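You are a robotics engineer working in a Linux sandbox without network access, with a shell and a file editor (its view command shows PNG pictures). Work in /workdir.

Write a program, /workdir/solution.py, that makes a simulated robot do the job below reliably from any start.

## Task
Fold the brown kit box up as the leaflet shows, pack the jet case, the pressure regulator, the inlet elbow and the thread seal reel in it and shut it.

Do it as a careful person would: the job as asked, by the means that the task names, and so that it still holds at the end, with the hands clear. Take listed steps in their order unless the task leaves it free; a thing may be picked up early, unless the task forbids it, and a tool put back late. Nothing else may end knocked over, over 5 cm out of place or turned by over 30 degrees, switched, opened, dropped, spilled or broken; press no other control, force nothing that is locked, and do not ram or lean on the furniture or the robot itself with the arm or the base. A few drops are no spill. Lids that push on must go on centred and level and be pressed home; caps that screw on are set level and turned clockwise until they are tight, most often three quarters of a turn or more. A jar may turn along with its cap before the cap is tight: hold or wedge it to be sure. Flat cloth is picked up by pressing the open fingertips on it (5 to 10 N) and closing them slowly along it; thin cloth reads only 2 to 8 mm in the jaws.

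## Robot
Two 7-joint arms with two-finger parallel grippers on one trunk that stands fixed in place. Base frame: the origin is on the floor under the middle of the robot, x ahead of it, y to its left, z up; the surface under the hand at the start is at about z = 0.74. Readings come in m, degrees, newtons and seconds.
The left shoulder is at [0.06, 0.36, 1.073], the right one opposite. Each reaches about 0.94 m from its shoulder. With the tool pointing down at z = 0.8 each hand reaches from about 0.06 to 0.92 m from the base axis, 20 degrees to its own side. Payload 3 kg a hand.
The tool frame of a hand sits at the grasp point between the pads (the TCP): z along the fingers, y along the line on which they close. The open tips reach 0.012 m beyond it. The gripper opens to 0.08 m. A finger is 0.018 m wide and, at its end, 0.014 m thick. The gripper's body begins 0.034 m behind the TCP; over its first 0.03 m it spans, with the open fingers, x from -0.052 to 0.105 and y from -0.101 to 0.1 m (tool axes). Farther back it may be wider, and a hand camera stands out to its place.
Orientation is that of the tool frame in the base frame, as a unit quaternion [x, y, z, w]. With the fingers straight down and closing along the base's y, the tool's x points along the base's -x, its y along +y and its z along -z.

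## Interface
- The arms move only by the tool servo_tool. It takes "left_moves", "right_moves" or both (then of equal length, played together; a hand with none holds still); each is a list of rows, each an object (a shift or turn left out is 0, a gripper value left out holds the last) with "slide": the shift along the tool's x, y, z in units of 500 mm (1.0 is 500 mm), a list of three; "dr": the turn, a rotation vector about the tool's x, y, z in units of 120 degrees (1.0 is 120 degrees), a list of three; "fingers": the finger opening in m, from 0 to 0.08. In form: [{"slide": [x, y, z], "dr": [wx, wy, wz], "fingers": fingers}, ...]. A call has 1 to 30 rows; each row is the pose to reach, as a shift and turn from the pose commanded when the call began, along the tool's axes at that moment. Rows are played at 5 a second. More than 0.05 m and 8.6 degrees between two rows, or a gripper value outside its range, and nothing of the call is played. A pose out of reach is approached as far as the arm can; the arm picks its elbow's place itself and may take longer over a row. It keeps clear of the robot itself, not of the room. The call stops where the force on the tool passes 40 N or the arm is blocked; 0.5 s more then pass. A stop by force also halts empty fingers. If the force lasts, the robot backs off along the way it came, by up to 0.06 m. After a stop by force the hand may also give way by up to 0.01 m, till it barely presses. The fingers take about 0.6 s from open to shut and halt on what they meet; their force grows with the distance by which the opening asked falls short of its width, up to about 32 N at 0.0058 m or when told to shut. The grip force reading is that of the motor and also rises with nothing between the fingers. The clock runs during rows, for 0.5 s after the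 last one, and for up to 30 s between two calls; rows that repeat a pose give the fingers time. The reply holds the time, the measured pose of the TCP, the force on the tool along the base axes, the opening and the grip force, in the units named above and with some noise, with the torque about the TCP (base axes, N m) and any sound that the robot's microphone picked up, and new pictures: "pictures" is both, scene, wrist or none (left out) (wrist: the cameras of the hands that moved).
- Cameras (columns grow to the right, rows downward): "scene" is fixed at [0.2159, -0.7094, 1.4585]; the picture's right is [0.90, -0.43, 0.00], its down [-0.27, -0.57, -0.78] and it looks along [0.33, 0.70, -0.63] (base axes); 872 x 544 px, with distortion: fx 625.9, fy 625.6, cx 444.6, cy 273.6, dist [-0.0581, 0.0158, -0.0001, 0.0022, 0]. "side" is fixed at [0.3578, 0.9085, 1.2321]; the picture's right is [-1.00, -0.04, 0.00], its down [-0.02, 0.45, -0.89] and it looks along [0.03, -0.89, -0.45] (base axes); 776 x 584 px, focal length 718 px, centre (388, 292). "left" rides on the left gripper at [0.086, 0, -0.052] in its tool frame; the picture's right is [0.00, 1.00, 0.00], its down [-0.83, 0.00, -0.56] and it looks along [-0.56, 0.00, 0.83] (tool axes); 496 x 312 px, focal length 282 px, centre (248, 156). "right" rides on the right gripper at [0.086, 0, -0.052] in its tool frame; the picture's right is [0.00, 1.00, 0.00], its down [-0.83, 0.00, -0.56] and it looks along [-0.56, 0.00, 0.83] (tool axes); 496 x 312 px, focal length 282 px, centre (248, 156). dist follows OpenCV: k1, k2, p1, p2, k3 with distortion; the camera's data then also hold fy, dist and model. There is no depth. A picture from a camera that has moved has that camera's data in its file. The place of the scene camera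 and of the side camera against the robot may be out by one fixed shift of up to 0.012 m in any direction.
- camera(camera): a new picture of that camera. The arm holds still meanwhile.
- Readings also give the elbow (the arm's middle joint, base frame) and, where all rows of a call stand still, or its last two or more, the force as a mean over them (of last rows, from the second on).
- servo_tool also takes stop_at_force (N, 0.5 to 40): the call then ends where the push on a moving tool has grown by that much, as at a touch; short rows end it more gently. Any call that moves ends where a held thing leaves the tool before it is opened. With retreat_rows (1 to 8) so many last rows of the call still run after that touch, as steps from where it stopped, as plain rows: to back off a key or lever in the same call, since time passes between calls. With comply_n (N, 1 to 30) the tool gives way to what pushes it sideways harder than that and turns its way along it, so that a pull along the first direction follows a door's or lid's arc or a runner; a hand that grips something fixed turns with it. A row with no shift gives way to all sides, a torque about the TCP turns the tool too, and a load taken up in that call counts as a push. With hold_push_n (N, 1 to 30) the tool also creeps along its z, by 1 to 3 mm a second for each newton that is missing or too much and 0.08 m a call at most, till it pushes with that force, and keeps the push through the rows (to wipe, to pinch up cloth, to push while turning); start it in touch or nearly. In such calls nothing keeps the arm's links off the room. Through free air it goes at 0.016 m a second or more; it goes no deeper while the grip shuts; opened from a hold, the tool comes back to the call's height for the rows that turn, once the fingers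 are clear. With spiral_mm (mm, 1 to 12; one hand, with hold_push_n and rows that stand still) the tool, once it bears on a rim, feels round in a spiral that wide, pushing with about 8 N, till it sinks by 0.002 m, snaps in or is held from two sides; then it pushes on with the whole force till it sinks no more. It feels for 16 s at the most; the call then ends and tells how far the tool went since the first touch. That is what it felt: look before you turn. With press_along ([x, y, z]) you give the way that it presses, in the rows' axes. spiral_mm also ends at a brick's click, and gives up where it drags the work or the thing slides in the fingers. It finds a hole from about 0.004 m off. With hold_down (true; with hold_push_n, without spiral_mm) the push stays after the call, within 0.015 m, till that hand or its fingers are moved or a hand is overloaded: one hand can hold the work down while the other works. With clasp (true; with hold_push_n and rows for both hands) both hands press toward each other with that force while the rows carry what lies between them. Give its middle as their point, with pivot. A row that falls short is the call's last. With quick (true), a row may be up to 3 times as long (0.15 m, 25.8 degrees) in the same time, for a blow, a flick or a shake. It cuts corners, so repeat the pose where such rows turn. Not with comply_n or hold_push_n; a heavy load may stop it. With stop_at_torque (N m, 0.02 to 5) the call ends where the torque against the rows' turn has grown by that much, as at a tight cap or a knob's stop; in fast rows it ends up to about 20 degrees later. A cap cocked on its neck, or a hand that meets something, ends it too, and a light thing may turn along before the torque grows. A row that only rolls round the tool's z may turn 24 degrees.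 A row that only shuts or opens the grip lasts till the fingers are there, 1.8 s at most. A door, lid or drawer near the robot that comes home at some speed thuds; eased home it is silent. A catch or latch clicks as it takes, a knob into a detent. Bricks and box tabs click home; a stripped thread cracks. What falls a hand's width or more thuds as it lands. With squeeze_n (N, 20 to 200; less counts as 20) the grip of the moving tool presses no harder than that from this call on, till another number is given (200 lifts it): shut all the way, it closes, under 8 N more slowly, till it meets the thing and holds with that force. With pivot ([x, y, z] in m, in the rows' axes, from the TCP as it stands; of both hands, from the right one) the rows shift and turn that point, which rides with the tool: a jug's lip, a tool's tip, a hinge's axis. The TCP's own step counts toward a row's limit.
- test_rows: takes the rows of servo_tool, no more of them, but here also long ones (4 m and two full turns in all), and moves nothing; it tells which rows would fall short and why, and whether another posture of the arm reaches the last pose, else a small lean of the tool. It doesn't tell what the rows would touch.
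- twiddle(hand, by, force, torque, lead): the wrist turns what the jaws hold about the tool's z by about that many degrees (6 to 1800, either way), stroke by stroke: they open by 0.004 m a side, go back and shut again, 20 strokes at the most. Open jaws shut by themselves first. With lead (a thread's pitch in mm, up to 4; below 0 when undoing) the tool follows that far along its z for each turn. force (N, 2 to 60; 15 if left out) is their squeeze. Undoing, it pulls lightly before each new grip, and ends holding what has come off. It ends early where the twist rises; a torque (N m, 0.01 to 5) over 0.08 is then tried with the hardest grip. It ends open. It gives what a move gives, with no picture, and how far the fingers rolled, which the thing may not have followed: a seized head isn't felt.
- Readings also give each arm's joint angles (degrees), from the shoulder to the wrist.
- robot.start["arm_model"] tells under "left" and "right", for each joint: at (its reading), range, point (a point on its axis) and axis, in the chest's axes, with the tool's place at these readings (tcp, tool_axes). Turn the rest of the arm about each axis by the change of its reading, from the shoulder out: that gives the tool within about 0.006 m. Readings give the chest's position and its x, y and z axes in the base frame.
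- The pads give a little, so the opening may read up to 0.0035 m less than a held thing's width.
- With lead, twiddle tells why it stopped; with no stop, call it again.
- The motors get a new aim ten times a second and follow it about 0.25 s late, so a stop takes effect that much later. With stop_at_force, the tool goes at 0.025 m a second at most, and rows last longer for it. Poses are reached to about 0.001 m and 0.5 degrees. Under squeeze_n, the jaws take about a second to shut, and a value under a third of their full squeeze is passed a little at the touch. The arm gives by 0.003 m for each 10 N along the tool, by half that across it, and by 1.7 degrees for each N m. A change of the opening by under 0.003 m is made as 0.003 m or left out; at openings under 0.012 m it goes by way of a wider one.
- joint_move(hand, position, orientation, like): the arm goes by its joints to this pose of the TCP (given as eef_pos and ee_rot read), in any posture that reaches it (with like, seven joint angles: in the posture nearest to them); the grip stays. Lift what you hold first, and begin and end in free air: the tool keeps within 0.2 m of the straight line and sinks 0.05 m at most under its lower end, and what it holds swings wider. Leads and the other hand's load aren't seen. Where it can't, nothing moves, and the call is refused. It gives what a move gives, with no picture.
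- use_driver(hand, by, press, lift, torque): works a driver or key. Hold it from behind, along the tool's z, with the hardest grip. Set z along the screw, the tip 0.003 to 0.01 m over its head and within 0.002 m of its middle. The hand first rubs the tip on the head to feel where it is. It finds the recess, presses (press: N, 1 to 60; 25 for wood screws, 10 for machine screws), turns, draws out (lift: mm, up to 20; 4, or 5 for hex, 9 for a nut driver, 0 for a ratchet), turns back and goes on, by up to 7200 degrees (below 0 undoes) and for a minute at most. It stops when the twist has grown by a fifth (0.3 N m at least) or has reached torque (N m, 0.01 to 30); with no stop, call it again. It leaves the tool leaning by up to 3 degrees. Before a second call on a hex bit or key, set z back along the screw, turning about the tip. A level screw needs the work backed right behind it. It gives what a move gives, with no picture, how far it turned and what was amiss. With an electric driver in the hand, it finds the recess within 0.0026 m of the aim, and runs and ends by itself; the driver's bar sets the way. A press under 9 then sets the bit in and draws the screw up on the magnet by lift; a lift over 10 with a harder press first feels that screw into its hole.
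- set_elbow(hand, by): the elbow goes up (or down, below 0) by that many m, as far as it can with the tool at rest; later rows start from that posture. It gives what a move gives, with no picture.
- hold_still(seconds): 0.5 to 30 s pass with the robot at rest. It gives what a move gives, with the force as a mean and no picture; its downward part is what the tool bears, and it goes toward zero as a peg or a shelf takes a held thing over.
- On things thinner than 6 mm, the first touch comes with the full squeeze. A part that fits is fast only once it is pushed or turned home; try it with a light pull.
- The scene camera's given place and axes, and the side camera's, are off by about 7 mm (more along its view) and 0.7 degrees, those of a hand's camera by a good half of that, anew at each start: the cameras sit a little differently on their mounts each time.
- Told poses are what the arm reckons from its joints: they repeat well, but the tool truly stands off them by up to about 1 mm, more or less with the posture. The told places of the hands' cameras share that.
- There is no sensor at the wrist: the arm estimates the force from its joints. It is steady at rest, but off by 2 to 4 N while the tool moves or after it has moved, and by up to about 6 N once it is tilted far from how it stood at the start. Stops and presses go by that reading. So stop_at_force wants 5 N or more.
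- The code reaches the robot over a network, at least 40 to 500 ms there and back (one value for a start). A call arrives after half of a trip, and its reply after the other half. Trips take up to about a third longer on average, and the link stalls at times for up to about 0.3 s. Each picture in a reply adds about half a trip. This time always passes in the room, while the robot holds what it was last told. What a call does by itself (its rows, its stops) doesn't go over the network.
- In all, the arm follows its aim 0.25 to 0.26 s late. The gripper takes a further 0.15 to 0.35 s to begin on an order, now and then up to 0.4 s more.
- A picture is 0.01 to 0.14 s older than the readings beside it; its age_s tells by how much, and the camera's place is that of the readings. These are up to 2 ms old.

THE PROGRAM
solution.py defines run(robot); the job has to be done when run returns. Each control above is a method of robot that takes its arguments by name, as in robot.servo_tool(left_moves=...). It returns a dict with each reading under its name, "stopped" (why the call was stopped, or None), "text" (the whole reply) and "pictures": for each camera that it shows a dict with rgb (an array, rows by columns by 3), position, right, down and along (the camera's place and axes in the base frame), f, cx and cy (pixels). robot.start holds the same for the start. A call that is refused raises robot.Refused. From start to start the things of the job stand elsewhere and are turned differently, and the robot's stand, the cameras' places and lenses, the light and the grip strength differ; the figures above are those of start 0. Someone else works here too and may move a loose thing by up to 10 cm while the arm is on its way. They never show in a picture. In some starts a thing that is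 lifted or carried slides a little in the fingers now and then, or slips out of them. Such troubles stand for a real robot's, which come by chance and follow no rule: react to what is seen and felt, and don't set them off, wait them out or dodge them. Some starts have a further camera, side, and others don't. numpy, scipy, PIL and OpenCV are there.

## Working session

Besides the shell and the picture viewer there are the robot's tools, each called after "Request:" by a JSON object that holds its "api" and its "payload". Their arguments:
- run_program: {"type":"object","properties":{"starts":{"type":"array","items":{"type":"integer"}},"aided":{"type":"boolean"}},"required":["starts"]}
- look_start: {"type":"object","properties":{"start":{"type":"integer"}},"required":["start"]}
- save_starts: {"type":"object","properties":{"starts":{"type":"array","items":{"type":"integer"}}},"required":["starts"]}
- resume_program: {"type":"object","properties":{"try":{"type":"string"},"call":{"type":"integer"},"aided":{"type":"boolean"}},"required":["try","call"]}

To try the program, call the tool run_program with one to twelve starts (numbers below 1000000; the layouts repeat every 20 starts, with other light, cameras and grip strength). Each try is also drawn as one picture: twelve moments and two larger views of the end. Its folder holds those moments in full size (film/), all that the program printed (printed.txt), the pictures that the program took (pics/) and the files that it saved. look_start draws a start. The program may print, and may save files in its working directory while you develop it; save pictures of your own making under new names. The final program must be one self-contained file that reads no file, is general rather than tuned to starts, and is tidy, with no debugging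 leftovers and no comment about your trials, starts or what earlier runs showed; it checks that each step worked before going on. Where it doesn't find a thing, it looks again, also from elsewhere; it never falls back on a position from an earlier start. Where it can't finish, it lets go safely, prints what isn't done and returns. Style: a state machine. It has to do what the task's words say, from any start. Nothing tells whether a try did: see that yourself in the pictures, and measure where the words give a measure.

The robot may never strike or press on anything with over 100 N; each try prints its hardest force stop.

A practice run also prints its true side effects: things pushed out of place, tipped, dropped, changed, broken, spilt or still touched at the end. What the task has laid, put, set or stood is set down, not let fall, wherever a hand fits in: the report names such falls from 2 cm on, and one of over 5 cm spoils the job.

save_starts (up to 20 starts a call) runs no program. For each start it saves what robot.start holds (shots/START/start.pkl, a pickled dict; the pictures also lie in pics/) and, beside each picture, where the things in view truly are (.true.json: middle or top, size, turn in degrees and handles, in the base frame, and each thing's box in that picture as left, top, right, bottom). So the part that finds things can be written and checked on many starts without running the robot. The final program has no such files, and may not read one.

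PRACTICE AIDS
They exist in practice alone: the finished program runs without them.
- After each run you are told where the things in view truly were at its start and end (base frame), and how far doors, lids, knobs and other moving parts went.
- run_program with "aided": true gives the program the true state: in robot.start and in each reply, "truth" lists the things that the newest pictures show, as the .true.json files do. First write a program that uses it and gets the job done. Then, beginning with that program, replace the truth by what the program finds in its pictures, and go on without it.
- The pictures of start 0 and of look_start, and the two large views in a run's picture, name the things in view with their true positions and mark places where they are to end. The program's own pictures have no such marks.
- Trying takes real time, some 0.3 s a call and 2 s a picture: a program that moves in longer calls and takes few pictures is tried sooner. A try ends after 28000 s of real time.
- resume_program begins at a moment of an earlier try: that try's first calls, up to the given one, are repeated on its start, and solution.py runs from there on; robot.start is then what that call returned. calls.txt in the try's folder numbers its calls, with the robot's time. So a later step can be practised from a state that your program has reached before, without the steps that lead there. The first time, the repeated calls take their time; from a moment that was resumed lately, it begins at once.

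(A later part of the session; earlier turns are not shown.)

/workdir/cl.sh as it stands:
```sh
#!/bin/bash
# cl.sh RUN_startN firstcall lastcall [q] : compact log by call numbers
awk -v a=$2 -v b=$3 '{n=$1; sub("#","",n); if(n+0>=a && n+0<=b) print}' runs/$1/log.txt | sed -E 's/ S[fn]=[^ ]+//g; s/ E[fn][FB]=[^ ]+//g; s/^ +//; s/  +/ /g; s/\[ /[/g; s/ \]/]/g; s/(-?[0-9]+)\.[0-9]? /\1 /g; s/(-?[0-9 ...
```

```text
truly, parts that move: brown kit box lid flap turns from 90 (shut) to 0 (open) degrees: 0 at the start, -0.1 to 104.7 on the way, 56 at the end; brown kit box lid turns from 90 (shut) to 0 (open) degrees: 0 at the start, -4.3 to 9.9 on the way, -1 at the end; brown kit box right lid wing turns from 90 (shut) to 0 (open) degrees: 0 at the start, 0 to 171.8 on the way, 98.2 at the end; brown kit box back wall turns from 90 (shut) to 0 (open) degrees: -0 at the start, -5.6 to 26.5 on the way, 23.3 at the end; brown kit box left lid wing turns from 90 (shut) to 0 (open) degrees: 0 at the start, 0 to 171.7 on the way, 97.9 at the end; brown kit box right back ear turns from 90 (shut) to 0 (open) degrees: 0 at the start, -59.5 to 155.8 on the way, 88.6 at the end; brown kit box inner wall turns from 90 (shut) to 0 (open) degrees: -0 at the start, -0 to 109.7 on the way, 91.9 at the end; brown kit box wall top turns from 90 (shut) to 0 (open) degrees: -0 at the start, -0 to 97.6 on the way, 87.2 at the end
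packing: the box is not where it was
packing: the inlet elbow is not in its place
packing: the inlet elbow cannot be found
packing: the inlet elbow cannot be found
packing: the inlet elbow cannot be found
stopped by harness ['pack', 'pack', 'pack', 'pack', 'pack', 'pack']

start 27: the program ran to its end; ended at 921 s after 456 calls; force stops 0; side effects: none; picture: runs/072_start27/film.png
truly, at the start (base frame, m): brown kit box middle [0.445, -0.035, 0.741], turned 159.0 degrees; jet case middle [0.309, -0.386, 0.75], turned 76.0 degrees; brown kit box inside top [0.444, -0.036, 0.742], turned 159.0 degrees; pressure regulator middle [0.568, -0.369, 0.751], turned -75.0 degrees; inlet elbow middle [0.436, 0.382, 0.75], turned 148.0 degrees; thread seal reel middle [0.538, 0.215, 0.749], turned 117.0 degrees; brown kit box inner wall middle [0.503, 0.114, 0.741], turned to -0.0 degrees (shut 90.0, open 0.0); brown kit box wall top middle [0.493, 0.088, 0.741], turned to -0.0 degrees (shut 90.0, open 0.0); brown kit box front wall middle [0.482, 0.062, 0.741], turned to -0.0 degrees (shut 90.0, open 0.0); brown kit box right front ear middle [0.37, 0.107, 0.741], turned to -0.0 degrees (shut 90.0, open 0.0); brown kit box left front ear middle [0.596, 0.018, 0.741], turned to -0.0 degrees (shut 90.0, open 0.0); brown kit box left back ear middle [0.52, -0.175, 0.741], turned to 0.0 degrees (shut 90.0, open 0.0); brown kit box left lid wing middle [0.474, -0.267, 0.741], turned to 0.0 degrees (shut 90.0, open 0.0); brown kit box right side middle [0.331, 0.009, 0.741], turned to 0.0 degrees (shut 90.0, open 0.0); brown kit box left side middle [0.558, -0.079, 0.741], turned to 0.0 degrees (shut 90.0, open 0.0); brown kit box lid middle [0.371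, -0.223, 0.741], turned to 0.0 degrees (shut 90.0, open 0.0)
truly, at the end (base frame, m): brown kit box middle [0.489, 0.064, 0.741], turned 180.0 degrees; jet case middle [0.309, -0.386, 0.75], turned 76.0 degrees; brown kit box inside top [0.489, 0.063, 0.742], turned 180.0 degrees; pressure regulator middle [0.568, -0.369, 0.751], turned -75.0 degrees; inlet elbow middle [0.434, 0.401, 0.75], turned -179.0 degrees; thread seal reel middle [0.547, 0.402, 0.749], turned 147.0 degrees; brown kit box lid flap middle [0.488, -0.219, 0.789], turned to 55.6 degrees (shut 90.0, open 0.0); brown kit box right lid wing middle [0.399, -0.137, 0.779], turned to 99.1 degrees (shut 90.0, open 0.0); brown kit box lid middle [0.488, -0.137, 0.76], turned to -0.7 degrees (shut 90.0, open 0.0); brown kit box left lid wing middle [0.577, -0.138, 0.779], turned to 99.3 degrees (shut 90.0, open 0.0); brown kit box wall top middle [0.489, 0.14, 0.792], turned to 95.1 degrees (shut 90.0, open 0.0); brown kit box front wall middle [0.489, 0.142, 0.767], turned to 89.5 degrees (shut 90.0, open 0.0); brown kit box inner wall middle [0.489, 0.136, 0.766], turned to 84.1 degrees (shut 90.0, open 0.0); brown kit box right front ear middle [0.422, 0.14, 0.766], turned to 89.6 degrees (shut 90.0, open 0.0); brown kit box left front ear middle [0.557, 0.139, 0.767], turned to 89.6 degrees (shut 90.0, open 0.0); brown kit box right back ear middle [0.42, -0.011, 0.766], turned to 89.4 degrees (shut 90.0, open 0.0)
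truly, parts that move: brown kit box inner wall turns from 90 (shut) to 0 (open) degrees: -0 at the start, -0 to 107.8 on the way, 84.1 at the end; brown kit box wall top turns from 90 (shut) to 0 (open) degrees: -0 at the start, -0 to 98.1 on the way, 95.1 at the end; brown kit box front wall turns from 90 (shut) to 0 (open) degrees: -0 at the start, -0.2 to 90.5 on the way, 89.5 at the end; brown kit box right front ear turns from 90 (shut) to 0 (open) degrees: -0 at the start, -58 to 152.6 on the way, 89.6 at the end; brown kit box left front ear turns from 90 (shut) to 0 (open) degrees: -0 at the start, -48.1 to 152 on the way, 89.6 at the end; brown kit box left back ear turns from 90 (shut) to 0 (open) degrees: 0 at the start, -48.5 to 155.8 on the way, 89 at the end; brown kit box left lid wing turns from 90 (shut) to 0 (open) degrees: 0 at the start, 0 to 172 on the way, 99.3 at the end; brown kit box right side turns from 90 (shut) to 0 (open) degrees: 0 at the start, 0 to 159.4 on the way, 89.8 at the end
packing: right hand out of reach, approached as far as the arm can: row 7 (row 7: joint 4 at its end (1 is at the shoulder); short by 0.011 m and 1.0 degrees)
packing: right hand out of reach, approached as far as the arm can: row 12 (row 12: joint 2, 4 at its end (1 is at the shoulder); short by 0.012 m and 2.0 degrees)
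packing: right hand out of reach, approached as far as the arm can: row 12 (row 12: joint 2, 4 at its end (1 is at the shoulder); short by 0.012 m and 2.0 degrees)
packing: right hand out of reach, approached as far as the arm can: row 12 (row 12: joint 4 at its end (1 is at the shoulder); short by 0.015 m and 3.0 degrees)
packing: right hand out of reach, approached as far as the arm can: row 12 (row 12: joint 2, 4 at its end (1 is at the shoulder); short by 0.012 m and 2.0 degrees)
stopped by harness ['pack', 'pack', 'pack', 'pack', 'pack', 'pack']

start 29: the program ran to its end; ended at 1024 s after 509 calls; force stops 0; side effects: none; picture: runs/072_start29/film.png
truly, at the start (base frame, m): brown kit box middle [0.631, -0.043, 0.741], turned 21.0 degrees; jet case middle [0.503, -0.292, 0.75], turned -107.0 degrees; brown kit box inside top [0.631, -0.042, 0.742], turned 21.0 degrees; pressure regulator middle [0.718, -0.318, 0.751], turned -6.0 degrees; inlet elbow middle [0.501, 0.358, 0.75], turned 65.0 degrees; thread seal reel middle [0.634, 0.318, 0.749], turned -111.0 degrees; brown kit box inner wall middle [0.688, -0.192, 0.741], turned to -0.0 degrees (shut 90.0, open 0.0); brown kit box wall top middle [0.678, -0.166, 0.741], turned to -0.0 degrees (shut 90.0, open 0.0); brown kit box left front ear middle [0.555, -0.184, 0.741], turned to -0.0 degrees (shut 90.0, open 0.0); brown kit box front wall middle [0.668, -0.14, 0.741], turned to -0.0 degrees (shut 90.0, open 0.0); brown kit box lid flap middle [0.526, 0.235, 0.741], turned to 0.0 degrees (shut 90.0, open 0.0); brown kit box right lid wing middle [0.663, 0.189, 0.741], turned to 0.0 degrees (shut 90.0, open 0.0); brown kit box lid middle [0.559, 0.146, 0.741], turned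 to 0.0 degrees (shut 90.0, open 0.0); brown kit box left side middle [0.517, -0.086, 0.741], turned to 0.0 degrees (shut 90.0, open 0.0); brown kit box right front ear middle [0.782, -0.098, 0.741], turned to -0.0 degrees (shut 90.0, open 0.0); brown kit box right back ear middle [0.708, 0.096, 0.741], turned to 0.0 degrees (shut 90.0, open 0.0)
truly, at the end (base frame, m): brown kit box middle [0.551, -0.071, 0.741], turned 0.0 degrees; jet case middle [0.505, -0.093, 0.752], turned 179.0 degrees; brown kit box inside top [0.551, -0.069, 0.742], turned 0.0 degrees; pressure regulator middle [0.594, -0.093, 0.753], turned 0.0 degrees; inlet elbow middle [0.511, -0.036, 0.753], turned 0.0 degrees; thread seal reel middle [0.588, -0.031, 0.751], turned -141.0 degrees; brown kit box wall top middle [0.552, -0.146, 0.792], turned to 90.5 degrees (shut 90.0, open 0.0); brown kit box left front ear middle [0.484, -0.146, 0.767], turned to 89.6 degrees (shut 90.0, open 0.0); brown kit box front wall middle [0.552, -0.149, 0.767], turned to 89.4 degrees (shut 90.0, open 0.0); brown kit box lid flap middle [0.552, -0.139, 0.771], turned to 87.6 degrees (shut 90.0, open 0.0); brown kit box inner wall middle [0.552, -0.143, 0.767], turned to 88.7 degrees (shut 90.0, open 0.0); brown kit box right front ear middle [0.619, -0.145, 0.767], turned to 89.6 degrees (shut 90.0, open 0.0); brown kit box lid middle [0.551, -0.064, 0.792], turned to 92.1 degrees (shut 90.0, open 0.0); brown kit box left lid wing middle [0.462, -0.068, 0.773], turned to 99.2 degrees (shut 90.0, open 0.0); brown kit box left side middle [0.454, -0.071, 0.767], turned to 89.2 degrees (shut 90.0, open 0.0)
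truly, parts that move: brown kit box inner wall turns from 90 (shut) to 0 (open) degrees: -0 at the start, -0 to 104.5 on the way, 88.7 at the end; brown kit box wall top turns from 90 (shut) to 0 (open) degrees: -0 at the start, -0 to 98.2 on the way, 90.5 at the end; brown kit box left front ear turns from 90 (shut) to 0 (open) degrees: -0 at the start, -68.3 to 152.4 on the way, 89.6 at the end; brown kit box front wall turns from 90 (shut) to 0 (open) degrees: -0 at the start, -0.2 to 90.5 on the way, 89.4 at the end; brown kit box lid flap turns from 90 (shut) to 0 (open) degrees: 0 at the start, -0.2 to 113.4 on the way, 87.6 at the end; brown kit box right lid wing turns from 90 (shut) to 0 (open) degrees: 0 at the start, 0 to 172 on the way, 98.9 at the end; brown kit box lid turns from 90 (shut) to 0 (open) degrees: 0 at the start, -4.3 to 92.1 on the way, 92.1 at the end; brown kit box left side turns from 90 (shut) to 0 (open) degrees: 0 at the start, 0 to 162.3 on the way, 89.2 at the end
packing: stopped in row 7 (right hand): the held thing left the tool; the commanded pose is now the measured one
The box is folded, packed and shut.

start 31: the program ran to its end; ended at 1143 s after 601 calls; force stops 0; side effects: none; picture: runs/072_start31/film.png
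truly, at the start (base frame, m): brown kit box middle [0.464, -0.205, 0.741], turned 12.0 degrees; jet case middle [0.557, -0.441, 0.75], turned -37.0 degrees; brown kit box inside top [0.464, -0.204, 0.742], turned 12.0 degrees; pressure regulator middle [0.636, -0.524, 0.751], turned -25.0 degrees; inlet elbow middle [0.367, 0.133, 0.75], turned 15.0 degrees; thread seal reel middle [0.689, -0.032, 0.749], turned -25.0 degrees; brown kit box right lid wing middle [0.53, 0.019, 0.741], turned to 0.0 degrees (shut 90.0, open 0.0); brown kit box right back ear middle [0.561, -0.079, 0.741], turned to 0.0 degrees (shut 90.0, open 0.0); brown kit box right side middle [0.583, -0.18, 0.741], turned to 0.0 degrees (shut 90.0, open 0.0); brown kit box lid middle [0.422, -0.007, 0.741], turned to 0.0 degrees (shut 90.0, open 0.0); brown kit box inner wall middle [0.498, -0.361, 0.741], turned to -0.0 degrees (shut 90.0, open 0.0); brown kit box back wall middle [0.443, -0.104, 0.741], turned to -0.0 degrees (shut 90.0, open 0.0); brown kit box lid flap middle [0.402, 0.085, 0.741], turned to 0.0 degrees (shut 90.0, open 0.0); brown kit box wall top middle [0.492, -0.334, 0.741], turned to -0.0 degrees (shut 90.0, open 0.0); brown kit box left front ear middle [0.368, -0.333, 0.741], turned to -0.0 degrees (shut 90.0, open 0.0); brown kit box front wall middle [0.486, -0.307, 0.741], turned to -0.0 degrees (shut 90.0, open 0.0)
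truly, at the end (base frame, m): brown kit box middle [0.535, -0.376, 0.741], turned 6.0 degrees; jet case middle [0.491, -0.391, 0.752], turned 6.0 degrees; brown kit box inside top [0.535, -0.374, 0.742], turned 6.0 degrees; pressure regulator middle [0.58, -0.375, 0.753], turned 5.0 degrees; inlet elbow middle [0.496, -0.047, 0.75], turned 2.0 degrees; thread seal reel middle [0.758, 0.358, 0.749], turned 20.0 degrees; brown kit box wall top middle [0.543, -0.451, 0.792], turned to 95.0 degrees (shut 90.0, open 0.0); brown kit box left front ear middle [0.476, -0.458, 0.766], turned to 89.6 degrees (shut 90.0, open 0.0); brown kit box left side middle [0.439, -0.386, 0.767], turned to 89.9 degrees (shut 90.0, open 0.0); brown kit box inner wall middle [0.542, -0.448, 0.766], turned to 84.2 degrees (shut 90.0, open 0.0); brown kit box front wall middle [0.543, -0.454, 0.767], turned to 89.5 degrees (shut 90.0, open 0.0); brown kit box left back ear middle [0.459, -0.307, 0.766], turned to 88.8 degrees (shut 90.0, open 0.0); brown kit box right front ear middle [0.609, -0.444, 0.766], turned to 89.6 degrees (shut 90.0, open 0.0); brown kit box right side middle [0.631, -0.366, 0.767], turned to 89.8 degrees (shut 90.0, open 0.0); brown kit box right back ear middle [0.596, -0.293, 0.766], turned to 89.0 degrees (shut 90.0, open 0.0); brown kit box back wall middle [0.525, -0.273, 0.742], turned to 2.6 degrees (shut 90.0, open 0.0)
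truly, parts that move: brown kit box right lid wing turns from 90 (shut) to 0 (open) degrees: 0 at the start, 0 to 172 on the way, 98.7 at the end; brown kit box right back ear turns from 90 (shut) to 0 (open) degrees: 0 at the start, -49.2 to 155.8 on the way, 89 at the end; brown kit box right side turns from 90 (shut) to 0 (open) degrees: 0 at the start, 0 to 156.6 on the way, 89.8 at the end; brown kit box lid turns from 90 (shut) to 0 (open) degrees: 0 at the start, -4.6 to 9.9 on the way, -3 at the end; brown kit box inner wall turns from 90 (shut) to 0 (open) degrees: -0 at the start, -0 to 107.9 on the way, 84.2 at the end; brown kit box back wall turns from 90 (shut) to 0 (open) degrees: -0 at the start, -2.2 to 14.8 on the way, 2.6 at the end; brown kit box lid flap turns from 90 (shut) to 0 (open) degrees: 0 at the start, -0.2 to 104.5 on the way, 45.5 at the end; brown kit box wall top turns from 90 (shut) to 0 (open) degrees: -0 at the start, -0 to 97.6 on the way, 95 at the end
locking the front wall: the box is not under the hand
packing: the pressure regulator is not between the fingers
packing: the box is not where it was
packing: left hand out of reach, approached as far as the arm can: row 16 (row 16: the arm would meet the other arm; short by 0.009 m and 1.0 degrees)
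packing: left hand out of reach, approached as far as the arm can: row 16 (row 16: the arm would meet the other arm; short by 0.008 m and 1.0 degrees)
packing: left hand out of reach, approached as far as the arm can: row 16 (row 16: the arm would meet the other arm; short by 0.008 m and 1.0 degrees)
packing: left hand out of reach, approached as far as the arm can: row 1 (row 1: the arm would meet the other arm; short by 0.024 m and 3.0 degrees)
packing: left hand out of reach, approached as far as the arm can: row 1 (row 1: the arm would meet the other arm; short by 0.024 m and 3.0 degrees)
packing: left hand out of reach, approached as far as the arm can: row 1 (row 1: the arm would meet the other arm; short by 0.024 m and 3.0 degrees)
packing: left hand out of reach, approached as far as the arm can: row 1 (row 1: the arm would meet the other arm; short by 0.024 m and 3.0 degrees)
packing: left hand out of reach, approached as far as the arm can: row 1 (row 1: the arm would meet the other arm; short by 0.024 m and 3.0 degrees)
packing: left hand out of reach, approached as far as the arm can: row 1 (row 1: the arm would meet the other arm; short by 0.025 m and 3.0 degrees)
packing: left hand out of reach, approached as far as the arm can: row 1 (row 1: the arm would meet the other arm; short by 0.024 m and 3.0 degrees)
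packing: left hand out of reach, approached as far as the arm can: row 1 (row 1: the arm would meet the other arm; short by 0.023 m and 3.0 degrees)
Not done: packing, raising the lid, shutting the lid, checking the lid

start 32: the program ran to its end; ended at 1092 s after 556 calls; force stops 0; side effects: none; picture: runs/072_start32/film.png
truly, at the start (base frame, m): brown kit box middle [0.515, -0.04, 0.741], turned 21.0 degrees; jet case middle [0.528, -0.348, 0.75], turned -160.0 degrees; brown kit box inside top [0.514, -0.038, 0.742], turned 21.0 degrees; pressure regulator middle [0.638, -0.358, 0.751], turned 165.0 degrees; inlet elbow middle [0.447, 0.483, 0.75], turned -104.0 degrees; thread seal reel middle [0.704, 0.37, 0.749], turned -82.0 degrees; brown kit box right lid wing middle [0.547, 0.192, 0.741], turned to 0.0 degrees (shut 90.0, open 0.0); brown kit box right back ear middle [0.592, 0.099, 0.741], turned to 0.0 degrees (shut 90.0, open 0.0); brown kit box lid middle [0.444, 0.15, 0.741], turned to -0.0 degrees (shut 90.0, open 0.0); brown kit box lid flap middle [0.41, 0.239, 0.741], turned to 0.0 degrees (shut 90.0, open 0.0); brown kit box back wall middle [0.478, 0.057, 0.741], turned to -0.0 degrees (shut 90.0, open 0.0); brown kit box inner wall middle [0.571, -0.189, 0.741], turned to -0.0 degrees (shut 90.0, open 0.0); brown kit box wall top middle [0.561, -0.163, 0.741], turned to -0.0 degrees (shut 90.0, open 0.0); brown kit box front wall middle [0.551, -0.137, 0.741], turned to -0.0 degrees (shut 90.0, open 0.0); brown kit box right side middle [0.629, 0.003, 0.741], turned to 0.0 degrees (shut 90.0, open 0.0); brown kit box left front ear middle [0.438, -0.18, 0.741], turned to -0.0 degrees (shut 90.0, open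 0.0)
truly, at the end (base frame, m): brown kit box middle [0.564, -0.331, 0.741], turned 11.0 degrees; jet case middle [0.523, -0.358, 0.752], turned -169.0 degrees; brown kit box inside top [0.564, -0.33, 0.742], turned 11.0 degrees; pressure regulator middle [0.609, -0.34, 0.753], turned -169.0 degrees; inlet elbow middle [0.496, -0.03, 0.75], turned -175.0 degrees; thread seal reel middle [0.704, 0.37, 0.749], turned -82.0 degrees; brown kit box wall top middle [0.579, -0.406, 0.792], turned to 86.5 degrees (shut 90.0, open 0.0); brown kit box left front ear middle [0.513, -0.419, 0.767], turned to 89.6 degrees (shut 90.0, open 0.0); brown kit box left side middle [0.469, -0.35, 0.767], turned to 89.0 degrees (shut 90.0, open 0.0); brown kit box inner wall middle [0.578, -0.402, 0.767], turned to 92.6 degrees (shut 90.0, open 0.0); brown kit box front wall middle [0.579, -0.408, 0.767], turned to 89.4 degrees (shut 90.0, open 0.0); brown kit box left back ear middle [0.482, -0.271, 0.767], turned to 89.3 degrees (shut 90.0, open 0.0); brown kit box right front ear middle [0.645, -0.392, 0.767], turned to 89.6 degrees (shut 90.0, open 0.0); brown kit box right side middle [0.659, -0.313, 0.767], turned to 89.1 degrees (shut 90.0, open 0.0); brown kit box right back ear middle [0.617, -0.244, 0.767], turned to 89.1 degrees (shut 90.0, open 0.0); brown kit box back wall middle [0.544, -0.23, 0.745], turned to 9.2 degrees (shut 90.0, open 0.0)
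truly, parts that move: brown kit box right lid wing turns from 90 (shut) to 0 (open) degrees: 0 at the start, 0 to 172 on the way, 98.9 at the end; brown kit box right back ear turns from 90 (shut) to 0 (open) degrees: 0 at the start, -73.9 to 155.6 on the way, 89.1 at the end; brown kit box lid turns from 90 (shut) to 0 (open) degrees: -0 at the start, -4.5 to 10 on the way, -1.2 at the end; brown kit box lid flap turns from 90 (shut) to 0 (open) degrees: 0 at the start, -0.2 to 104.6 on the way, 56.3 at the end; brown kit box back wall turns from 90 (shut) to 0 (open) degrees: -0 at the start, -4.4 to 20.6 on the way, 9.2 at the end; brown kit box inner wall turns from 90 (shut) to 0 (open) degrees: -0 at the start, -0 to 108.1 on the way, 92.6 at the end; brown kit box wall top turns from 90 (shut) to 0 (open) degrees: -0 at the start, -0 to 98.2 on the way, 86.5 at the end; brown kit box front wall turns from 90 (shut) to 0 (open) degrees: -0 at the start, -0.2 to 90.5 on the way, 89.4 at the end
packing: the box is not where it was
packing: left hand out of reach, approached as far as the arm can: row 16 (row 16: the arm would meet the other arm; short by 0.016 m and 2.0 degrees)
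packing: left hand out of reach, approached as far as the arm can: row 16 (row 16: the arm would meet the other arm; short by 0.016 m and 2.0 degrees)
packing: left hand out of reach, approached as far as the arm can: row 16 (row 16: the arm would meet the other arm; short by 0.016 m and 2.0 degrees)
packing: left hand out of reach, approached as far as the arm can: row 16 (row 16: the arm would meet the other arm; short by 0.016 m and 2.0 degrees)
packing: left hand out of reach, approached as far as the arm can: row 16 (row 16: the arm would meet the other arm; short by 0.016 m and 2.0 degrees)
packing: left hand out of reach, approached as far as the arm can: row 16 (row 16: the arm would meet the other arm; short by 0.016 m and 2.0 degrees)
packing: left hand out of reach, approached as far as the arm can: row 16 (row 16: the arm would meet the other arm; short by 0.015 m and 2.0 degrees)
packing: left hand out of reach, approached as far as the arm can: row 16 (row 16: the arm would meet the other arm; short by 0.016 m and 2.0 degrees)
packing: left hand out of reach, approached as far as the arm can: row 16 (row 16: the arm would meet the other arm; short by 0.016 m and 2.0 degrees)
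packing: left hand out of reach, approached as far as the arm can: row 16 (row 16: the arm would meet the other arm; short by 0.016 m and 2.0 degrees)
packing: left hand out of reach, approached as far as the arm can: row 16 (row 16: the arm would meet the other arm; short by 0.015 m and 2.0 degrees)
packing: left hand out of reach, approached as far as the arm can: row 16 (row 16: the arm would meet the other arm; short by 0.016 m and 2.0 degrees)
Not done: packing, raising the lid, shutting the lid, checking the lid

start 33: the program ran to its end; ended at 815 s after 449 calls; force stops 0; side effects: kit box inner is still touched; kit box right back ear is still touched; kit box left back ear is still touched; picture: runs/072_start33/film.png
truly, at the start (base frame, m): brown kit box middle [0.565, -0.047, 0.741], turned 10.0 degrees; jet case middle [0.357, -0.238, 0.75], turned 70.0 degrees; brown kit box inside top [0.565, -0.045, 0.742], turned 10.0 degrees; pressure regulator middle [0.691, -0.398, 0.751], turned 170.0 degrees; inlet elbow middle [0.355, 0.31, 0.75], turned 160.0 degrees; thread seal reel middle [0.546, 0.339, 0.749], turned 58.0 degrees; brown kit box inner wall middle [0.593, -0.204, 0.741], turned to -0.0 degrees (shut 90.0, open 0.0); brown kit box wall top middle [0.588, -0.176, 0.741], turned to -0.0 degrees (shut 90.0, open 0.0); brown kit box right lid wing middle [0.639, 0.175, 0.741], turned to 0.0 degrees (shut 90.0, open 0.0); brown kit box lid flap middle [0.513, 0.246, 0.741], turned to 0.0 degrees (shut 90.0, open 0.0); brown kit box front wall middle [0.583, -0.149, 0.741], turned to -0.0 degrees (shut 90.0, open 0.0); brown kit box lid middle [0.53, 0.153, 0.741], turned to 0.0 degrees (shut 90.0, open 0.0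); brown kit box right front ear middle [0.703, -0.128, 0.741], turned to -0.0 degrees (shut 90.0, open 0.0); brown kit box right back ear middle [0.666, 0.076, 0.741], turned to 0.0 degrees (shut 90.0, open 0.0); brown kit box left front ear middle [0.463, -0.171, 0.741], turned to -0.0 degrees (shut 90.0, open 0.0); brown kit box back wall middle [0.547, 0.055, 0.741], turned to -0.0 degrees (shut 90.0, open 0.0)
truly, at the end (base frame, m): brown kit box middle [0.524, -0.021, 0.742], turned 0.0 degrees; jet case middle [0.427, -0.401, 0.75], turned 1.0 degrees; brown kit box inside top [0.524, -0.019, 0.743], turned 0.0 degrees; pressure regulator middle [0.691, -0.398, 0.751], turned 170.0 degrees; inlet elbow middle [0.43, 0.382, 0.75], turned 179.0 degrees; thread seal reel middle [0.548, 0.382, 0.749], turned 88.0 degrees; brown kit box inner wall middle [0.524, -0.141, 0.764], turned to 110.2 degrees (shut 90.0, open 0.0); brown kit box back wall middle [0.523, 0.083, 0.742], turned to -0.4 degrees (shut 90.0, open 0.0); brown kit box wall top middle [0.524, -0.152, 0.743], turned to 14.0 degrees (shut 90.0, open 0.0); brown kit box front wall middle [0.524, -0.124, 0.742], turned to 1.2 degrees (shut 90.0, open 0.0); brown kit box left back ear middle [0.452, 0.048, 0.769], turned to 101.9 degrees (shut 90.0, open 0.0); brown kit box right back ear middle [0.595, 0.049, 0.77], turned to 101.5 degrees (shut 90.0, open 0.0); brown kit box left front ear middle [0.454, -0.1, 0.769], turned to 83.1 degrees (shut 90.0, open 0.0); brown kit box right front ear middle [0.594, -0.1, 0.769], turned to 82.7 degrees (shut 90.0, open 0.0); brown kit box lid middle [0.523, 0.182, 0.741], turned to -0.0 degrees (shut 90.0, open 0.0); brown kit box left side middle [0.425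, -0.021, 0.767], turned to 84.8 degrees (shut 90.0, open 0.0)
truly, parts that move: brown kit box inner wall turns from 90 (shut) to 0 (open) degrees: -0 at the start, -0 to 144.9 on the way, 110.2 at the end; brown kit box wall top turns from 90 (shut) to 0 (open) degrees: -0 at the start, -36.3 to 98.1 on the way, 14 at the end; brown kit box right lid wing turns from 90 (shut) to 0 (open) degrees: 0 at the start, 0 to 0.2 on the way, 0.2 at the end; brown kit box lid flap turns from 90 (shut) to 0 (open) degrees: 0 at the start, 0 to 1.3 on the way, 1.2 at the end; brown kit box front wall turns from 90 (shut) to 0 (open) degrees: -0 at the start, -0.2 to 90.5 on the way, 1.2 at the end; brown kit box lid turns from 90 (shut) to 0 (open) degrees: 0 at the start, -0.6 to 1.8 on the way, -0 at the end; brown kit box right front ear turns from 90 (shut) to 0 (open) degrees: -0 at the start, -52.5 to 152.2 on the way, 82.7 at the end; brown kit box right back ear turns from 90 (shut) to 0 (open) degrees: 0 at the start, -52.8 to 155 on the way, 101.5 at the end
locking the front wall: the tabs have not clicked home
locking the front wall: the tabs have not clicked home
locking the front wall: the box is not under the hand
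locking the front wall: the tabs have not clicked home
locking the front wall: the box is not under the hand
stopped by harness ['roll_over', 'roll_over', 'roll_over', 'roll_over', 'roll_over', 'roll_over']

start 38: the program ran to its end; ended at 914 s after 522 calls; force stops 0; side effects: none; picture: runs/072_start38/film.png
truly, at the start (base frame, m): brown kit box middle [0.464, -0.23, 0.741], turned 28.0 degrees; jet case middle [0.382, -0.484, 0.75], turned 137.0 degrees; brown kit box inside top [0.463, -0.229, 0.742], turned 28.0 degrees; pressure regulator middle [0.541, -0.635, 0.751], turned -130.0 degrees; inlet elbow middle [0.619, 0.165, 0.75], turned 48.0 degrees; thread seal reel middle [0.59, 0.058, 0.749], turned 83.0 degrees; leaflet middle [0.786, -0.174, 0.873], turned -82.0 degrees; brown kit box left front ear middle [0.405, -0.379, 0.741], turned to -0.0 degrees (shut 90.0, open 0.0); brown kit box right back ear middle [0.523, -0.083, 0.741], turned to 0.0 degrees (shut 90.0, open 0.0); brown kit box inner wall middle [0.538, -0.371, 0.741], turned to -0.0 degrees (shut 90.0, open 0.0); brown kit box wall top middle [0.525, -0.347, 0.741], turned to -0.0 degrees (shut 90.0, open 0.0); brown kit box front wall middle [0.512, -0.322, 0.741], turned to -0.0 degrees (shut 90.0, open 0.0); brown kit box right lid wing middle [0.466, 0.004, 0.741], turned to 0.0 degrees (shut 90.0, open 0.0); brown kit box right side middle [0.571, -0.173, 0.741], turned to 0.0 degrees (shut 90.0, open 0.0); brown kit box left side middle [0.356, -0.287, 0.741], turned to 0.0 degrees (shut 90.0, open 0.0); brown kit box right front ear middle [0.62, -0.266, 0.741], turned to -0.0 degrees (shut 90.0, open 0.0)
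truly, at the end (base frame, m): brown kit box middle [0.439, -0.08, 0.741], turned 2.0 degrees; jet case middle [0.393, -0.107, 0.752], turned -178.0 degrees; brown kit box inside top [0.439, -0.079, 0.742], turned 2.0 degrees; pressure regulator middle [0.483, -0.099, 0.753], turned -178.0 degrees; inlet elbow middle [0.401, -0.044, 0.753], turned -3.0 degrees; thread seal reel middle [0.474, -0.042, 0.751], turned 56.0 degrees; brown kit box wall top middle [0.443, -0.156, 0.792], turned to 90.8 degrees (shut 90.0, open 0.0); brown kit box lid flap middle [0.442, -0.148, 0.785], turned to 91.1 degrees (shut 90.0, open 0.0); brown kit box front wall middle [0.443, -0.159, 0.767], turned to 89.4 degrees (shut 90.0, open 0.0); brown kit box inner wall middle [0.443, -0.152, 0.767], turned to 88.4 degrees (shut 90.0, open 0.0); brown kit box left front ear middle [0.375, -0.159, 0.767], turned to 89.6 degrees (shut 90.0, open 0.0); brown kit box right front ear middle [0.51, -0.153, 0.767], turned to 89.6 degrees (shut 90.0, open 0.0); brown kit box lid middle [0.439, -0.073, 0.799], turned to 87.0 degrees (shut 90.0, open 0.0); brown kit box back wall middle [0.436, -0.001, 0.767], turned to 87.2 degrees (shut 90.0, open 0.0); brown kit box right back ear middle [0.505, -0.002, 0.767], turned to 89.4 degrees (shut 90.0, open 0.0); brown kit box left lid wing middle [0.35, -0.082, 0.78], turned to 98.9 degrees (shut 90.0, open 0.0)
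truly, parts that move: brown kit box left front ear turns from 90 (shut) to 0 (open) degrees: -0 at the start, -55.4 to 152.4 on the way, 89.6 at the end; brown kit box right back ear turns from 90 (shut) to 0 (open) degrees: 0 at the start, -43.4 to 155.7 on the way, 89.4 at the end; brown kit box inner wall turns from 90 (shut) to 0 (open) degrees: -0 at the start, -0 to 109 on the way, 88.4 at the end; brown kit box wall top turns from 90 (shut) to 0 (open) degrees: -0 at the start, -0 to 98.1 on the way, 90.8 at the end; brown kit box front wall turns from 90 (shut) to 0 (open) degrees: -0 at the start, -0.2 to 90.5 on the way, 89.4 at the end; brown kit box right lid wing turns from 90 (shut) to 0 (open) degrees: 0 at the start, 0 to 172 on the way, 99 at the end; brown kit box right side turns from 90 (shut) to 0 (open) degrees: 0 at the start, 0 to 155.1 on the way, 89.3 at the end; brown kit box left side turns from 90 (shut) to 0 (open) degrees: 0 at the start, 0 to 158.7 on the way, 89.3 at the end
locking the front wall: the box is not under the hand
shutting the lid: left hand out of reach, approached as far as the arm can: row 1 (row 1: joint 1, 6 at its end (1 is at the shoulder); short by 0.008 m and 5.0 degrees)
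shutting the lid: left hand out of reach, approached as far as the arm can: row 7 (row 7: joint 6, 7 at its end (1 is at the shoulder); short by 0.017 m and 5.0 degrees)
shutting the lid: left hand out of reach, approached as far as the arm can: row 2 (row 2: joint 6, 7 at its end (1 is at the shoulder); short by 0.018 m and 4.0 degrees)
shutting the lid: left hand out of reach, approached as far as the arm can: row 2 (row 2: joint 5, 6, 7 at its end (1 is at the shoulder); short by 0.018 m and 4.0 degrees)
shutting the lid: left hand out of reach, approached as far as the arm can: row 2 (row 2: joint 5, 6, 7 at its end (1 is at the shoulder); short by 0.019 m and 4.0 degrees)
shutting the lid: left hand out of reach, approached as far as the arm can: row 2 (row 2: joint 5, 6, 7 at its end (1 is at the shoulder); short by 0.02 m and 5.0 degrees)
letting go: left hand out of reach, approached as far as the arm can: row 2 (row 2: joint 5, 6, 7 at its end (1 is at the shoulder); short by 0.024 m and 6.0 degrees)
Not done: shutting the lid, checking the lid

start 39: the program ran to its end; ended at 1111 s after 633 calls; force stops 0; side effects: none; picture: runs/072_start39/film.png
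truly, at the start (base frame, m): brown kit box middle [0.506, -0.206, 0.741], turned 36.0 degrees; jet case middle [0.638, -0.438, 0.75], turned 139.0 degrees; brown kit box inside top [0.505, -0.204, 0.742], turned 36.0 degrees; pressure regulator middle [0.777, -0.405, 0.751], turned 4.0 degrees; inlet elbow middle [0.428, 0.152, 0.75], turned 69.0 degrees; thread seal reel middle [0.457, 0.273, 0.749], turned -101.0 degrees; brown kit box left front ear middle [0.468, -0.361, 0.741], turned to -0.0 degrees (shut 90.0, open 0.0); brown kit box front wall middle [0.566, -0.29, 0.741], turned to -0.0 degrees (shut 90.0, open 0.0); brown kit box left side middle [0.407, -0.276, 0.741], turned to 0.0 degrees (shut 90.0, open 0.0); brown kit box wall top middle [0.583, -0.313, 0.741], turned to -0.0 degrees (shut 90.0, open 0.0); brown kit box inner wall middle [0.599, -0.335, 0.741], turned to -0.0 degrees (shut 90.0, open 0.0); brown kit box lid flap middle [0.333, 0.036, 0.741], turned to 0.0 degrees (shut 90.0, open 0.0); brown kit box right lid wing middle [0.477, 0.027, 0.741], turned to 0.0 degrees (shut 90.0, open 0.0); brown kit box left back ear middle [0.347, -0.192, 0.741], turned to 0.0 degrees (shut 90.0, open 0.0); brown kit box lid middle [0.388, -0.041, 0.741], turned to 0.0 degrees (shut 90.0, open 0.0); brown kit box right front ear middle [0.666, -0.22, 0.741], turned to -0.0 degrees (shut 90.0, open 0.0)
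truly, at the end (base frame, m): brown kit box middle [0.539, -0.356, 0.741], turned 5.0 degrees; jet case middle [0.494, -0.364, 0.752], turned -174.0 degrees; brown kit box inside top [0.539, -0.354, 0.742], turned 5.0 degrees; pressure regulator middle [0.584, -0.35, 0.753], turned 6.0 degrees; inlet elbow middle [0.502, -0.041, 0.75], turned 2.0 degrees; thread seal reel middle [0.454, 0.382, 0.749], turned -72.0 degrees; brown kit box wall top middle [0.546, -0.431, 0.792], turned to 95.1 degrees (shut 90.0, open 0.0); brown kit box left front ear middle [0.479, -0.437, 0.766], turned to 89.6 degrees (shut 90.0, open 0.0); brown kit box left side middle [0.443, -0.364, 0.767], turned to 89.8 degrees (shut 90.0, open 0.0); brown kit box inner wall middle [0.545, -0.428, 0.766], turned to 84.0 degrees (shut 90.0, open 0.0); brown kit box front wall middle [0.546, -0.434, 0.767], turned to 89.5 degrees (shut 90.0, open 0.0); brown kit box right front ear middle [0.613, -0.425, 0.767], turned to 89.6 degrees (shut 90.0, open 0.0); brown kit box left back ear middle [0.464, -0.286, 0.766], turned to 88.7 degrees (shut 90.0, open 0.0); brown kit box right side middle [0.635, -0.347, 0.767], turned to 89.7 degrees (shut 90.0, open 0.0); brown kit box right back ear middle [0.601, -0.274, 0.766], turned to 88.5 degrees (shut 90.0, open 0.0); brown kit box back wall middle [0.53, -0.253, 0.745], turned to 7.8 degrees (shut 90.0, open 0.0)
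truly, parts that move: brown kit box left front ear turns from 90 (shut) to 0 (open) degrees: -0 at the start, -53.3 to 152.6 on the way, 89.6 at the end; brown kit box front wall turns from 90 (shut) to 0 (open) degrees: -0 at the start, -0.2 to 90.5 on the way, 89.5 at the end; brown kit box left side turns from 90 (shut) to 0 (open) degrees: 0 at the start, 0 to 158.1 on the way, 89.8 at the end; brown kit box wall top turns from 90 (shut) to 0 (open) degrees: -0 at the start, -0 to 98.1 on the way, 95.1 at the end; brown kit box inner wall turns from 90 (shut) to 0 (open) degrees: -0 at the start, -0 to 107.9 on the way, 84 at the end; brown kit box lid flap turns from 90 (shut) to 0 (open) degrees: 0 at the start, -0.2 to 104.5 on the way, 55.3 at the end; brown kit box right lid wing turns from 90 (shut) to 0 (open) degrees: 0 at the start, 0 to 172 on the way, 98 at the end; brown kit box left back ear turns from 90 (shut) to 0 (open) degrees: 0 at the start, -53.7 to 156 on the way, 88.7 at the end
the near side: a side does not stay up
locking the front wall: the box is not under the hand
packing: the pressure regulator is not between the fingers
packing: the box is not where it was
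packing: left hand out of reach, approached as far as the arm can: row 16 (row 16: the arm would meet the other arm; short by 0.028 m and 3.0 degrees)
packing: left hand out of reach, approached as far as the arm can: row 16 (row 16: the arm would meet the other arm; short by 0.026 m and 3.0 degrees)
packing: left hand out of reach, approached as far as the arm can: row 16 (row 16: the arm would meet the other arm; short by 0.025 m and 3.0 degrees)
packing: left hand out of reach, approached as far as the arm can: row 16 (row 16: the arm would meet the other arm; short by 0.026 m and 3.0 degrees)
packing: left hand out of reach, approached as far as the arm can: row 16 (row 16: the arm would meet the other arm; short by 0.024 m and 3.0 degrees)
packing: left hand out of reach, approached as far as the arm can: row 16 (row 16: the arm would meet the other arm; short by 0.025 m and 3.0 degrees)
packing: left hand out of reach, approached as far as the arm can: row 16 (row 16: the arm would meet the other arm; short by 0.025 m and 3.0 degrees)
packing: left hand out of reach, approached as far as the arm can: row 16 (row 16: the arm would meet the other arm; short by 0.025 m and 3.0 degrees)
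packing: left hand out of reach, approached as far as the arm can: row 16 (row 16: the arm would meet the other arm; short by 0.026 m and 3.0 degrees)
packing: left hand out of reach, approached as far as the arm can: row 16 (row 16: the arm would meet the other arm; short by 0.026 m and 3.0 degrees)
packing: left hand out of reach, approached as far as the arm can: row 16 (row 16: the arm would meet the other arm; short by 0.025 m and 3.0 degrees)
Not done: packing, raising the lid, shutting the lid, checking the lid
```

```bash
cd /workdir; for s in 32; do a=$(grep -m1 'TROUBLE pack' runs/072_start$s/log.txt | sed -E 's/#([0-9]+).*/\1/'); N=60 W=150 ./cl.sh 072_start$s $((a-36)) $((a+1)); done
```

```text
#380 parts regulator(0.631,-0.402,0)err[-6 0]1 case(0.524,-0.402,0)err[1 0]0
#381 s r [-12 -329 42] F[-0 0 0] w60
#382 s r [-12 -329 20] F[-0 0 0] w60
#383 s r [-12 -330 20] F[0 0 1] w35
#384 s r [-42 -19 91] F[0 -1 1] w35
#385 s r [-42 -18 39] F[0 0 -0] w35
#386 s r [-42 -19 23] F[0 -0 0] w35
#387 s r [-42 -19 23] F[0 -0 0] w43
#388 s r [-43 -19 103] F[-0 -0 0] w43
#388 STATE pack
#389 s r [-0 -39 212] F[-0 -0 0] w0
#390 fit n225 sh0.000 (0.538,-0.071,-0.0) err(-0.1,-0.9,-0.0) tilt0 front=89/89 top=88/86 inner=91/93 back=8/9 flap=52 Wf=99 Wn=100
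#391 s r [93 -329 105] F[-0 0 1] w79
#392 parts regulator(0.636,-0.402,0)err[-2 0]1
#393 s r [98 -329 42] F[-0 0 2] w63
#394 s r [98 -329 20] F[-1 -0 1] w63
#395 s r [98 -329 20] F[-1 -0 1] w39
#396 s r [40 -17 90] F[-0 -0 0] w39
#397 s r [41 -17 38] F[-0 1 1] w39
#398 s r [41 -18 23] F[-0 0 1] w39
#399 s r [41 -18 23] F[-0 0 2] w47
#400 s r [40 -18 103] F[-0 -0 0] w47
#400 STATE pack
#401 s r [0 -38 212] F[0 0 0] w0
#402 fit n222 sh0.000 (0.538,-0.071,-0.0) err(-0.1,-0.8,-0.0) tilt0 front=89/89 top=88/86 inner=91/93 back=8/9 flap=52 Wf=99 Wn=100
#403 s r [-57 -349 300] F[0 -0 0] w0
#404 j r [-57 -349 300] F[0 0 0] w0
#405 s l [-93 553 105] F[-2 -0 -0] w79
#406 parts elbow(0.450,0.481,250)err[3 -2]-6
#407 s l [-95 555 41] F[-2 -0 1] w65
#408 s l [-95 554 20] F[-3 0 -1] w65
#409 s l [-95 555 20] F[-3 0 -1] w43
#410 s l [-42 43 89] F[-3 2 -1] w43 B[0.562, -0.315, 0.741]12 LF=59 BW=21
#411 s l [-41 44 37] F[-4 2 -2] w43 B[0.563, -0.328, 0.741]12 LF=63 BW=9
#412 s l [-42 44 22] F[-1 1 -1] w43 B[0.564, -0.331, 0.741]12 LF=66 BW=5
#413 s l [-42 45 22] F[-1 1 -0] w51
#414 s l [-41 44 101] F[-0 0 -0] w51 LF=56 BW=9
#414 STATE pack
#415 s l [-1 39 211] F[-2 -0 -1] w0
#416 fit n10 sh0.586 (0.525,-0.080,-0.3) err(-38.6,251.3,-11.3) tilt0 front=89/89 top=88/86 inner=91/93 back=8/9 flap=52/56 Wf=99/99 Wn=100/98
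#416 TROUBLE pack the box is not where it was ['pack', 'check_packed', 'check', 'track']
#417 s l [-1 39 211] F[-2 -0 -1] w80
```

```bash
cd /workdir; for s in 31 39; do a=$(grep -m1 'TROUBLE pack' runs/072_start$s/log.txt | sed -E 's/#([0-9]+).*/\1/'); N=12 W=150 ./cl.sh 072_start$s $((a-5)) $((a+1)); done; echo; grep -h 'parts' runs/07[02]*/log.txt | grep -oE '(regulator|case|elbow|reel)\([^)]*\)err\[[^]]*\]-?[0-9]+' | sed -E 's/\(.*err\[/ /; s/\]/ /' | awk '{n[$1]++; e=sqrt($2*$2+$3*$3); s[$1]+=e; a=$4<0?-$4:$4; t[$1]+=a; if(a>m[$1])m[$1]=a} END{for(k in n) print k,n[k],s[k]/n[k],t[k]/n[k],m[k]}'; echo; for s in 31 38 39; do a=$(grep -m1 'TROUBLE roll' runs/072_start$s/log.txt | sed -E 's/#([0-9]+).*/\1/'); N=24 W=120 ./cl.sh 072_start$s $((a-21)) $((a)); echo; done
```

```text
#419 fit n216 sh0.000 (0.537,-0.085,1.2) err(-0.1,-1.9,0.2) tilt0 front=89/90 top=88/95 inner=91/84 back=3/9 lid=7 flap=51 Wf=97 Wn=100
#420 s r [88 -439 105] F[0 -0 -1] w80
#421 parts regulator(0.635,-0.524,156)err[-1 0]1
#422 s r [89 -439 42] F[0 0 0] w64
#423 s r [89 -440 20] F[1 0 1] w64
#424 s r [89 -440 19] F[2 0 1] w0
#424 TROUBLE pack the pressure regulator is not between the fingers ['pack', 'pick']
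#425 s l [-46 505 299] F[-2 0 -1] w79
#457 fit n207 sh0.000 (0.543,-0.076,0.7) err(-0.8,-1.0,-0.3) tilt0 front=89/90 top=88/95 inner=91/84 back=4/9 lid=7 flap=48 Wf=97 Wn=98
#458 s r [225 -330 105] F[-0 0 -0] w79
#459 parts regulator(0.775,-0.406,4)err[-1 -0]0
#460 s r [226 -332 42] F[0 0 0] w63
#461 s r [227 -332 21] F[-0 0 1] w63
#462 s r [227 -332 20] F[-0 0 1] w0
#462 TROUBLE pack the pressure regulator is not between the fingers ['pack', 'pick']
#463 s l [-56 496 299] F[-0 -1 -0] w80

regulator 78 2.93793 14 89
reel 56 2.35619 0 
case 76 2.87555 0.789474 6
elbow 53 3.45312 4.16981 8

#192 s r [-0 -118 118] F[1 -0 -1] w80 IW=1 WT=41 FW=25 LFE=83 RFE=83
#193 s r [-0 -199 182] F[2 0 -1] w0 LS=87
#194 fit n174 sh0.000 (0.534,-0.062,1.5) err(1.1,-3.9,0.5) tilt0 front=26 top=90/41 inner=76/1
#194 STATE roll_over
#195 s r [-0 -195 50] F[1 0 0] w60
#196 s r [0 -62 52] F[0 -0 3] w52 WT=83 IW=9 FW=90 RFE=95 LFE=95
#197 s l [-1 125 25] F[-2 -3 -2] w80
#198 s r [-0 -70 26] F[1 -0 4] w23 B[0.533, -0.065, 0.741]1 IW=60 WT=98 RFE=90 LFE=90 RS=90
#199 s r [-0 -71 26] F[2 -1 2] w20 IW=64
#200 s r [0 -72 27] F[3 0 1] w18 IW=73 WT=91
#201 s r [0 -74 27] F[1 0 4] w16 IW=87 WT=81
#202 s r [0 -74 27] F[2 0 5] w7 B[0.533, -0.061, 0.741]1 IW=108 WT=72
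#204 s r [0 -75 27] F[3 0 1] w8 IW=104 WT=77
#206 s r [0 -75 29] F[1 1 2] w9 IW=98 WT=83
#206 txt ['heard: click, click']
#208 s r [-0 -75 26] F[1 0 -0] w30 B[0.534, -0.064, 0.741]1.0
#209 s r [0 -73 96] F[2 -0 0] w80
#210 s r [0 -73 64] F[-0 2 5] w80
#211 s r [0 -74 60] F[0 1 6] w80 B[0.534, -0.07, 0.742]1 IW=96
#212 s r [0 -74 55] F[0 2 1] w79 B[0.533, -0.074, 0.742]2.0
#213 s r [0 -73 54] F[-1 1 12] w79
#213 TROUBLE roll_over the box is not under the hand ['roll_over', 'hold_down']

#200 fit n117 sh0.000 (0.442,-0.065,1.1) err(2.0,-5.5,0.1) tilt0 front=28 top=90 inner=75/1
#200 STATE roll_over
#201 s r [-0 -195 51] F[-0 -0 2] w59
#202 s r [-0 -61 53] F[-1 -1 4] w52 WT=83 IW=10 FW=90 RFE=95 LFE=95 RS=88
#203 s l [-0 129 26] F[0 -0 -2] w79
#204 s r [-0 -70 27] F[0 1 4] w22 B[0.442, -0.067, 0.741]1 IW=61 WT=98 RFE=90 LFE=90
#205 s r [-0 -72 27] F[1 1 3] w20 IW=63
#206 s r [-0 -73 27] F[0 -0 4] w18 IW=74 WT=90
#207 s r [-0 -74 28] F[-0 0 6] w16 IW=86 WT=81
#208 s r [-0 -74 28] F[-0 -0 5] w7 B[0.441, -0.064, 0.741]1 IW=109 WT=71
#210 s r [-0 -75 28] F[0 1 3] w8 IW=105 WT=75
#212 s r [-0 -76 29] F[1 1 3] w9 B[0.441, -0.067, 0.742]1 IW=101 WT=79
#214 s r [-0 -77 27] F[-1 0 13] w9
#216 s r [-0 -74 28] F[-0 0 0] w29
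#217 s r [-0 -74 96] F[-1 -1 0] w80
#218 s r [-0 -73 68] F[-3 -0 18] w79 WT=85 IW=94
#218 txt ['heard: click, click']
#219 s r [-0 -73 62] F[1 0 7] w80 B[0.442, -0.07, 0.744]1 WT=90 IW=89 BW=-2
#220 s r [-0 -73 57] F[0 0 6] w80 B[0.442, -0.075, 0.743]1 LS=89
#221 s r [-0 -73 55] F[-2 0 12] w80
#221 TROUBLE roll_over the box is not under the hand ['roll_over', 'hold_down']

#229 s r [0 -60 52] F[0 -2 1] w52 WT=83 IW=9 FW=90 RFE=95 LFE=95
#230 s l [-2 124 26] F[0 0 0] w79
#231 s r [1 -68 28] F[0 0 6] w24 B[0.539, -0.061, 0.741]1 IW=58 WT=98 LFE=90 RFE=90 LS=90
#232 s r [0 -70 27] F[-0 2 4] w20 IW=64
#233 s r [1 -71 27] F[-0 -0 3] w18 IW=72 WT=92
#234 s r [1 -73 28] F[0 0 0] w12 IW=98 WT=75
#234 txt ['stopped in row 1 (right hand): the held thing left the tool; the commanded pose is now the measured one']
#235 s l [-2 124 26] F[0 0 0] w79
#236 s r [0 -73 28] F[1 0 3] w12
#237 s r [0 -73 28] F[-1 -0 4] w7 B[0.539, -0.058, 0.741]1 IW=108 WT=72
#239 s r [0 -74 28] F[-0 -0 4] w8 IW=104 WT=77
#241 s r [0 -75 29] F[0 -0 5] w9 B[0.539, -0.061, 0.742]1 IW=99 WT=82
#243 s r [0 -76 27] F[-3 -3 15] w9
#243 txt ['heard: click, click']
#245 s r [1 -75 28] F[0 -0 0] w29
#246 s r [-0 -73 96] F[-1 -0 0] w80
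#247 s r [0 -73 64] F[0 0 4] w80 IW=96
#248 s r [-0 -73 59] F[-1 2 8] w80 B[0.539, -0.068, 0.742]1.0
#249 s r [-0 -73 55] F[-1 1 0] w80 B[0.539, -0.072, 0.742]1.0
#250 s r [-0 -73 55] F[-3 1 10] w80
#250 TROUBLE roll_over the box is not under the hand ['roll_over', 'hold_down']
```

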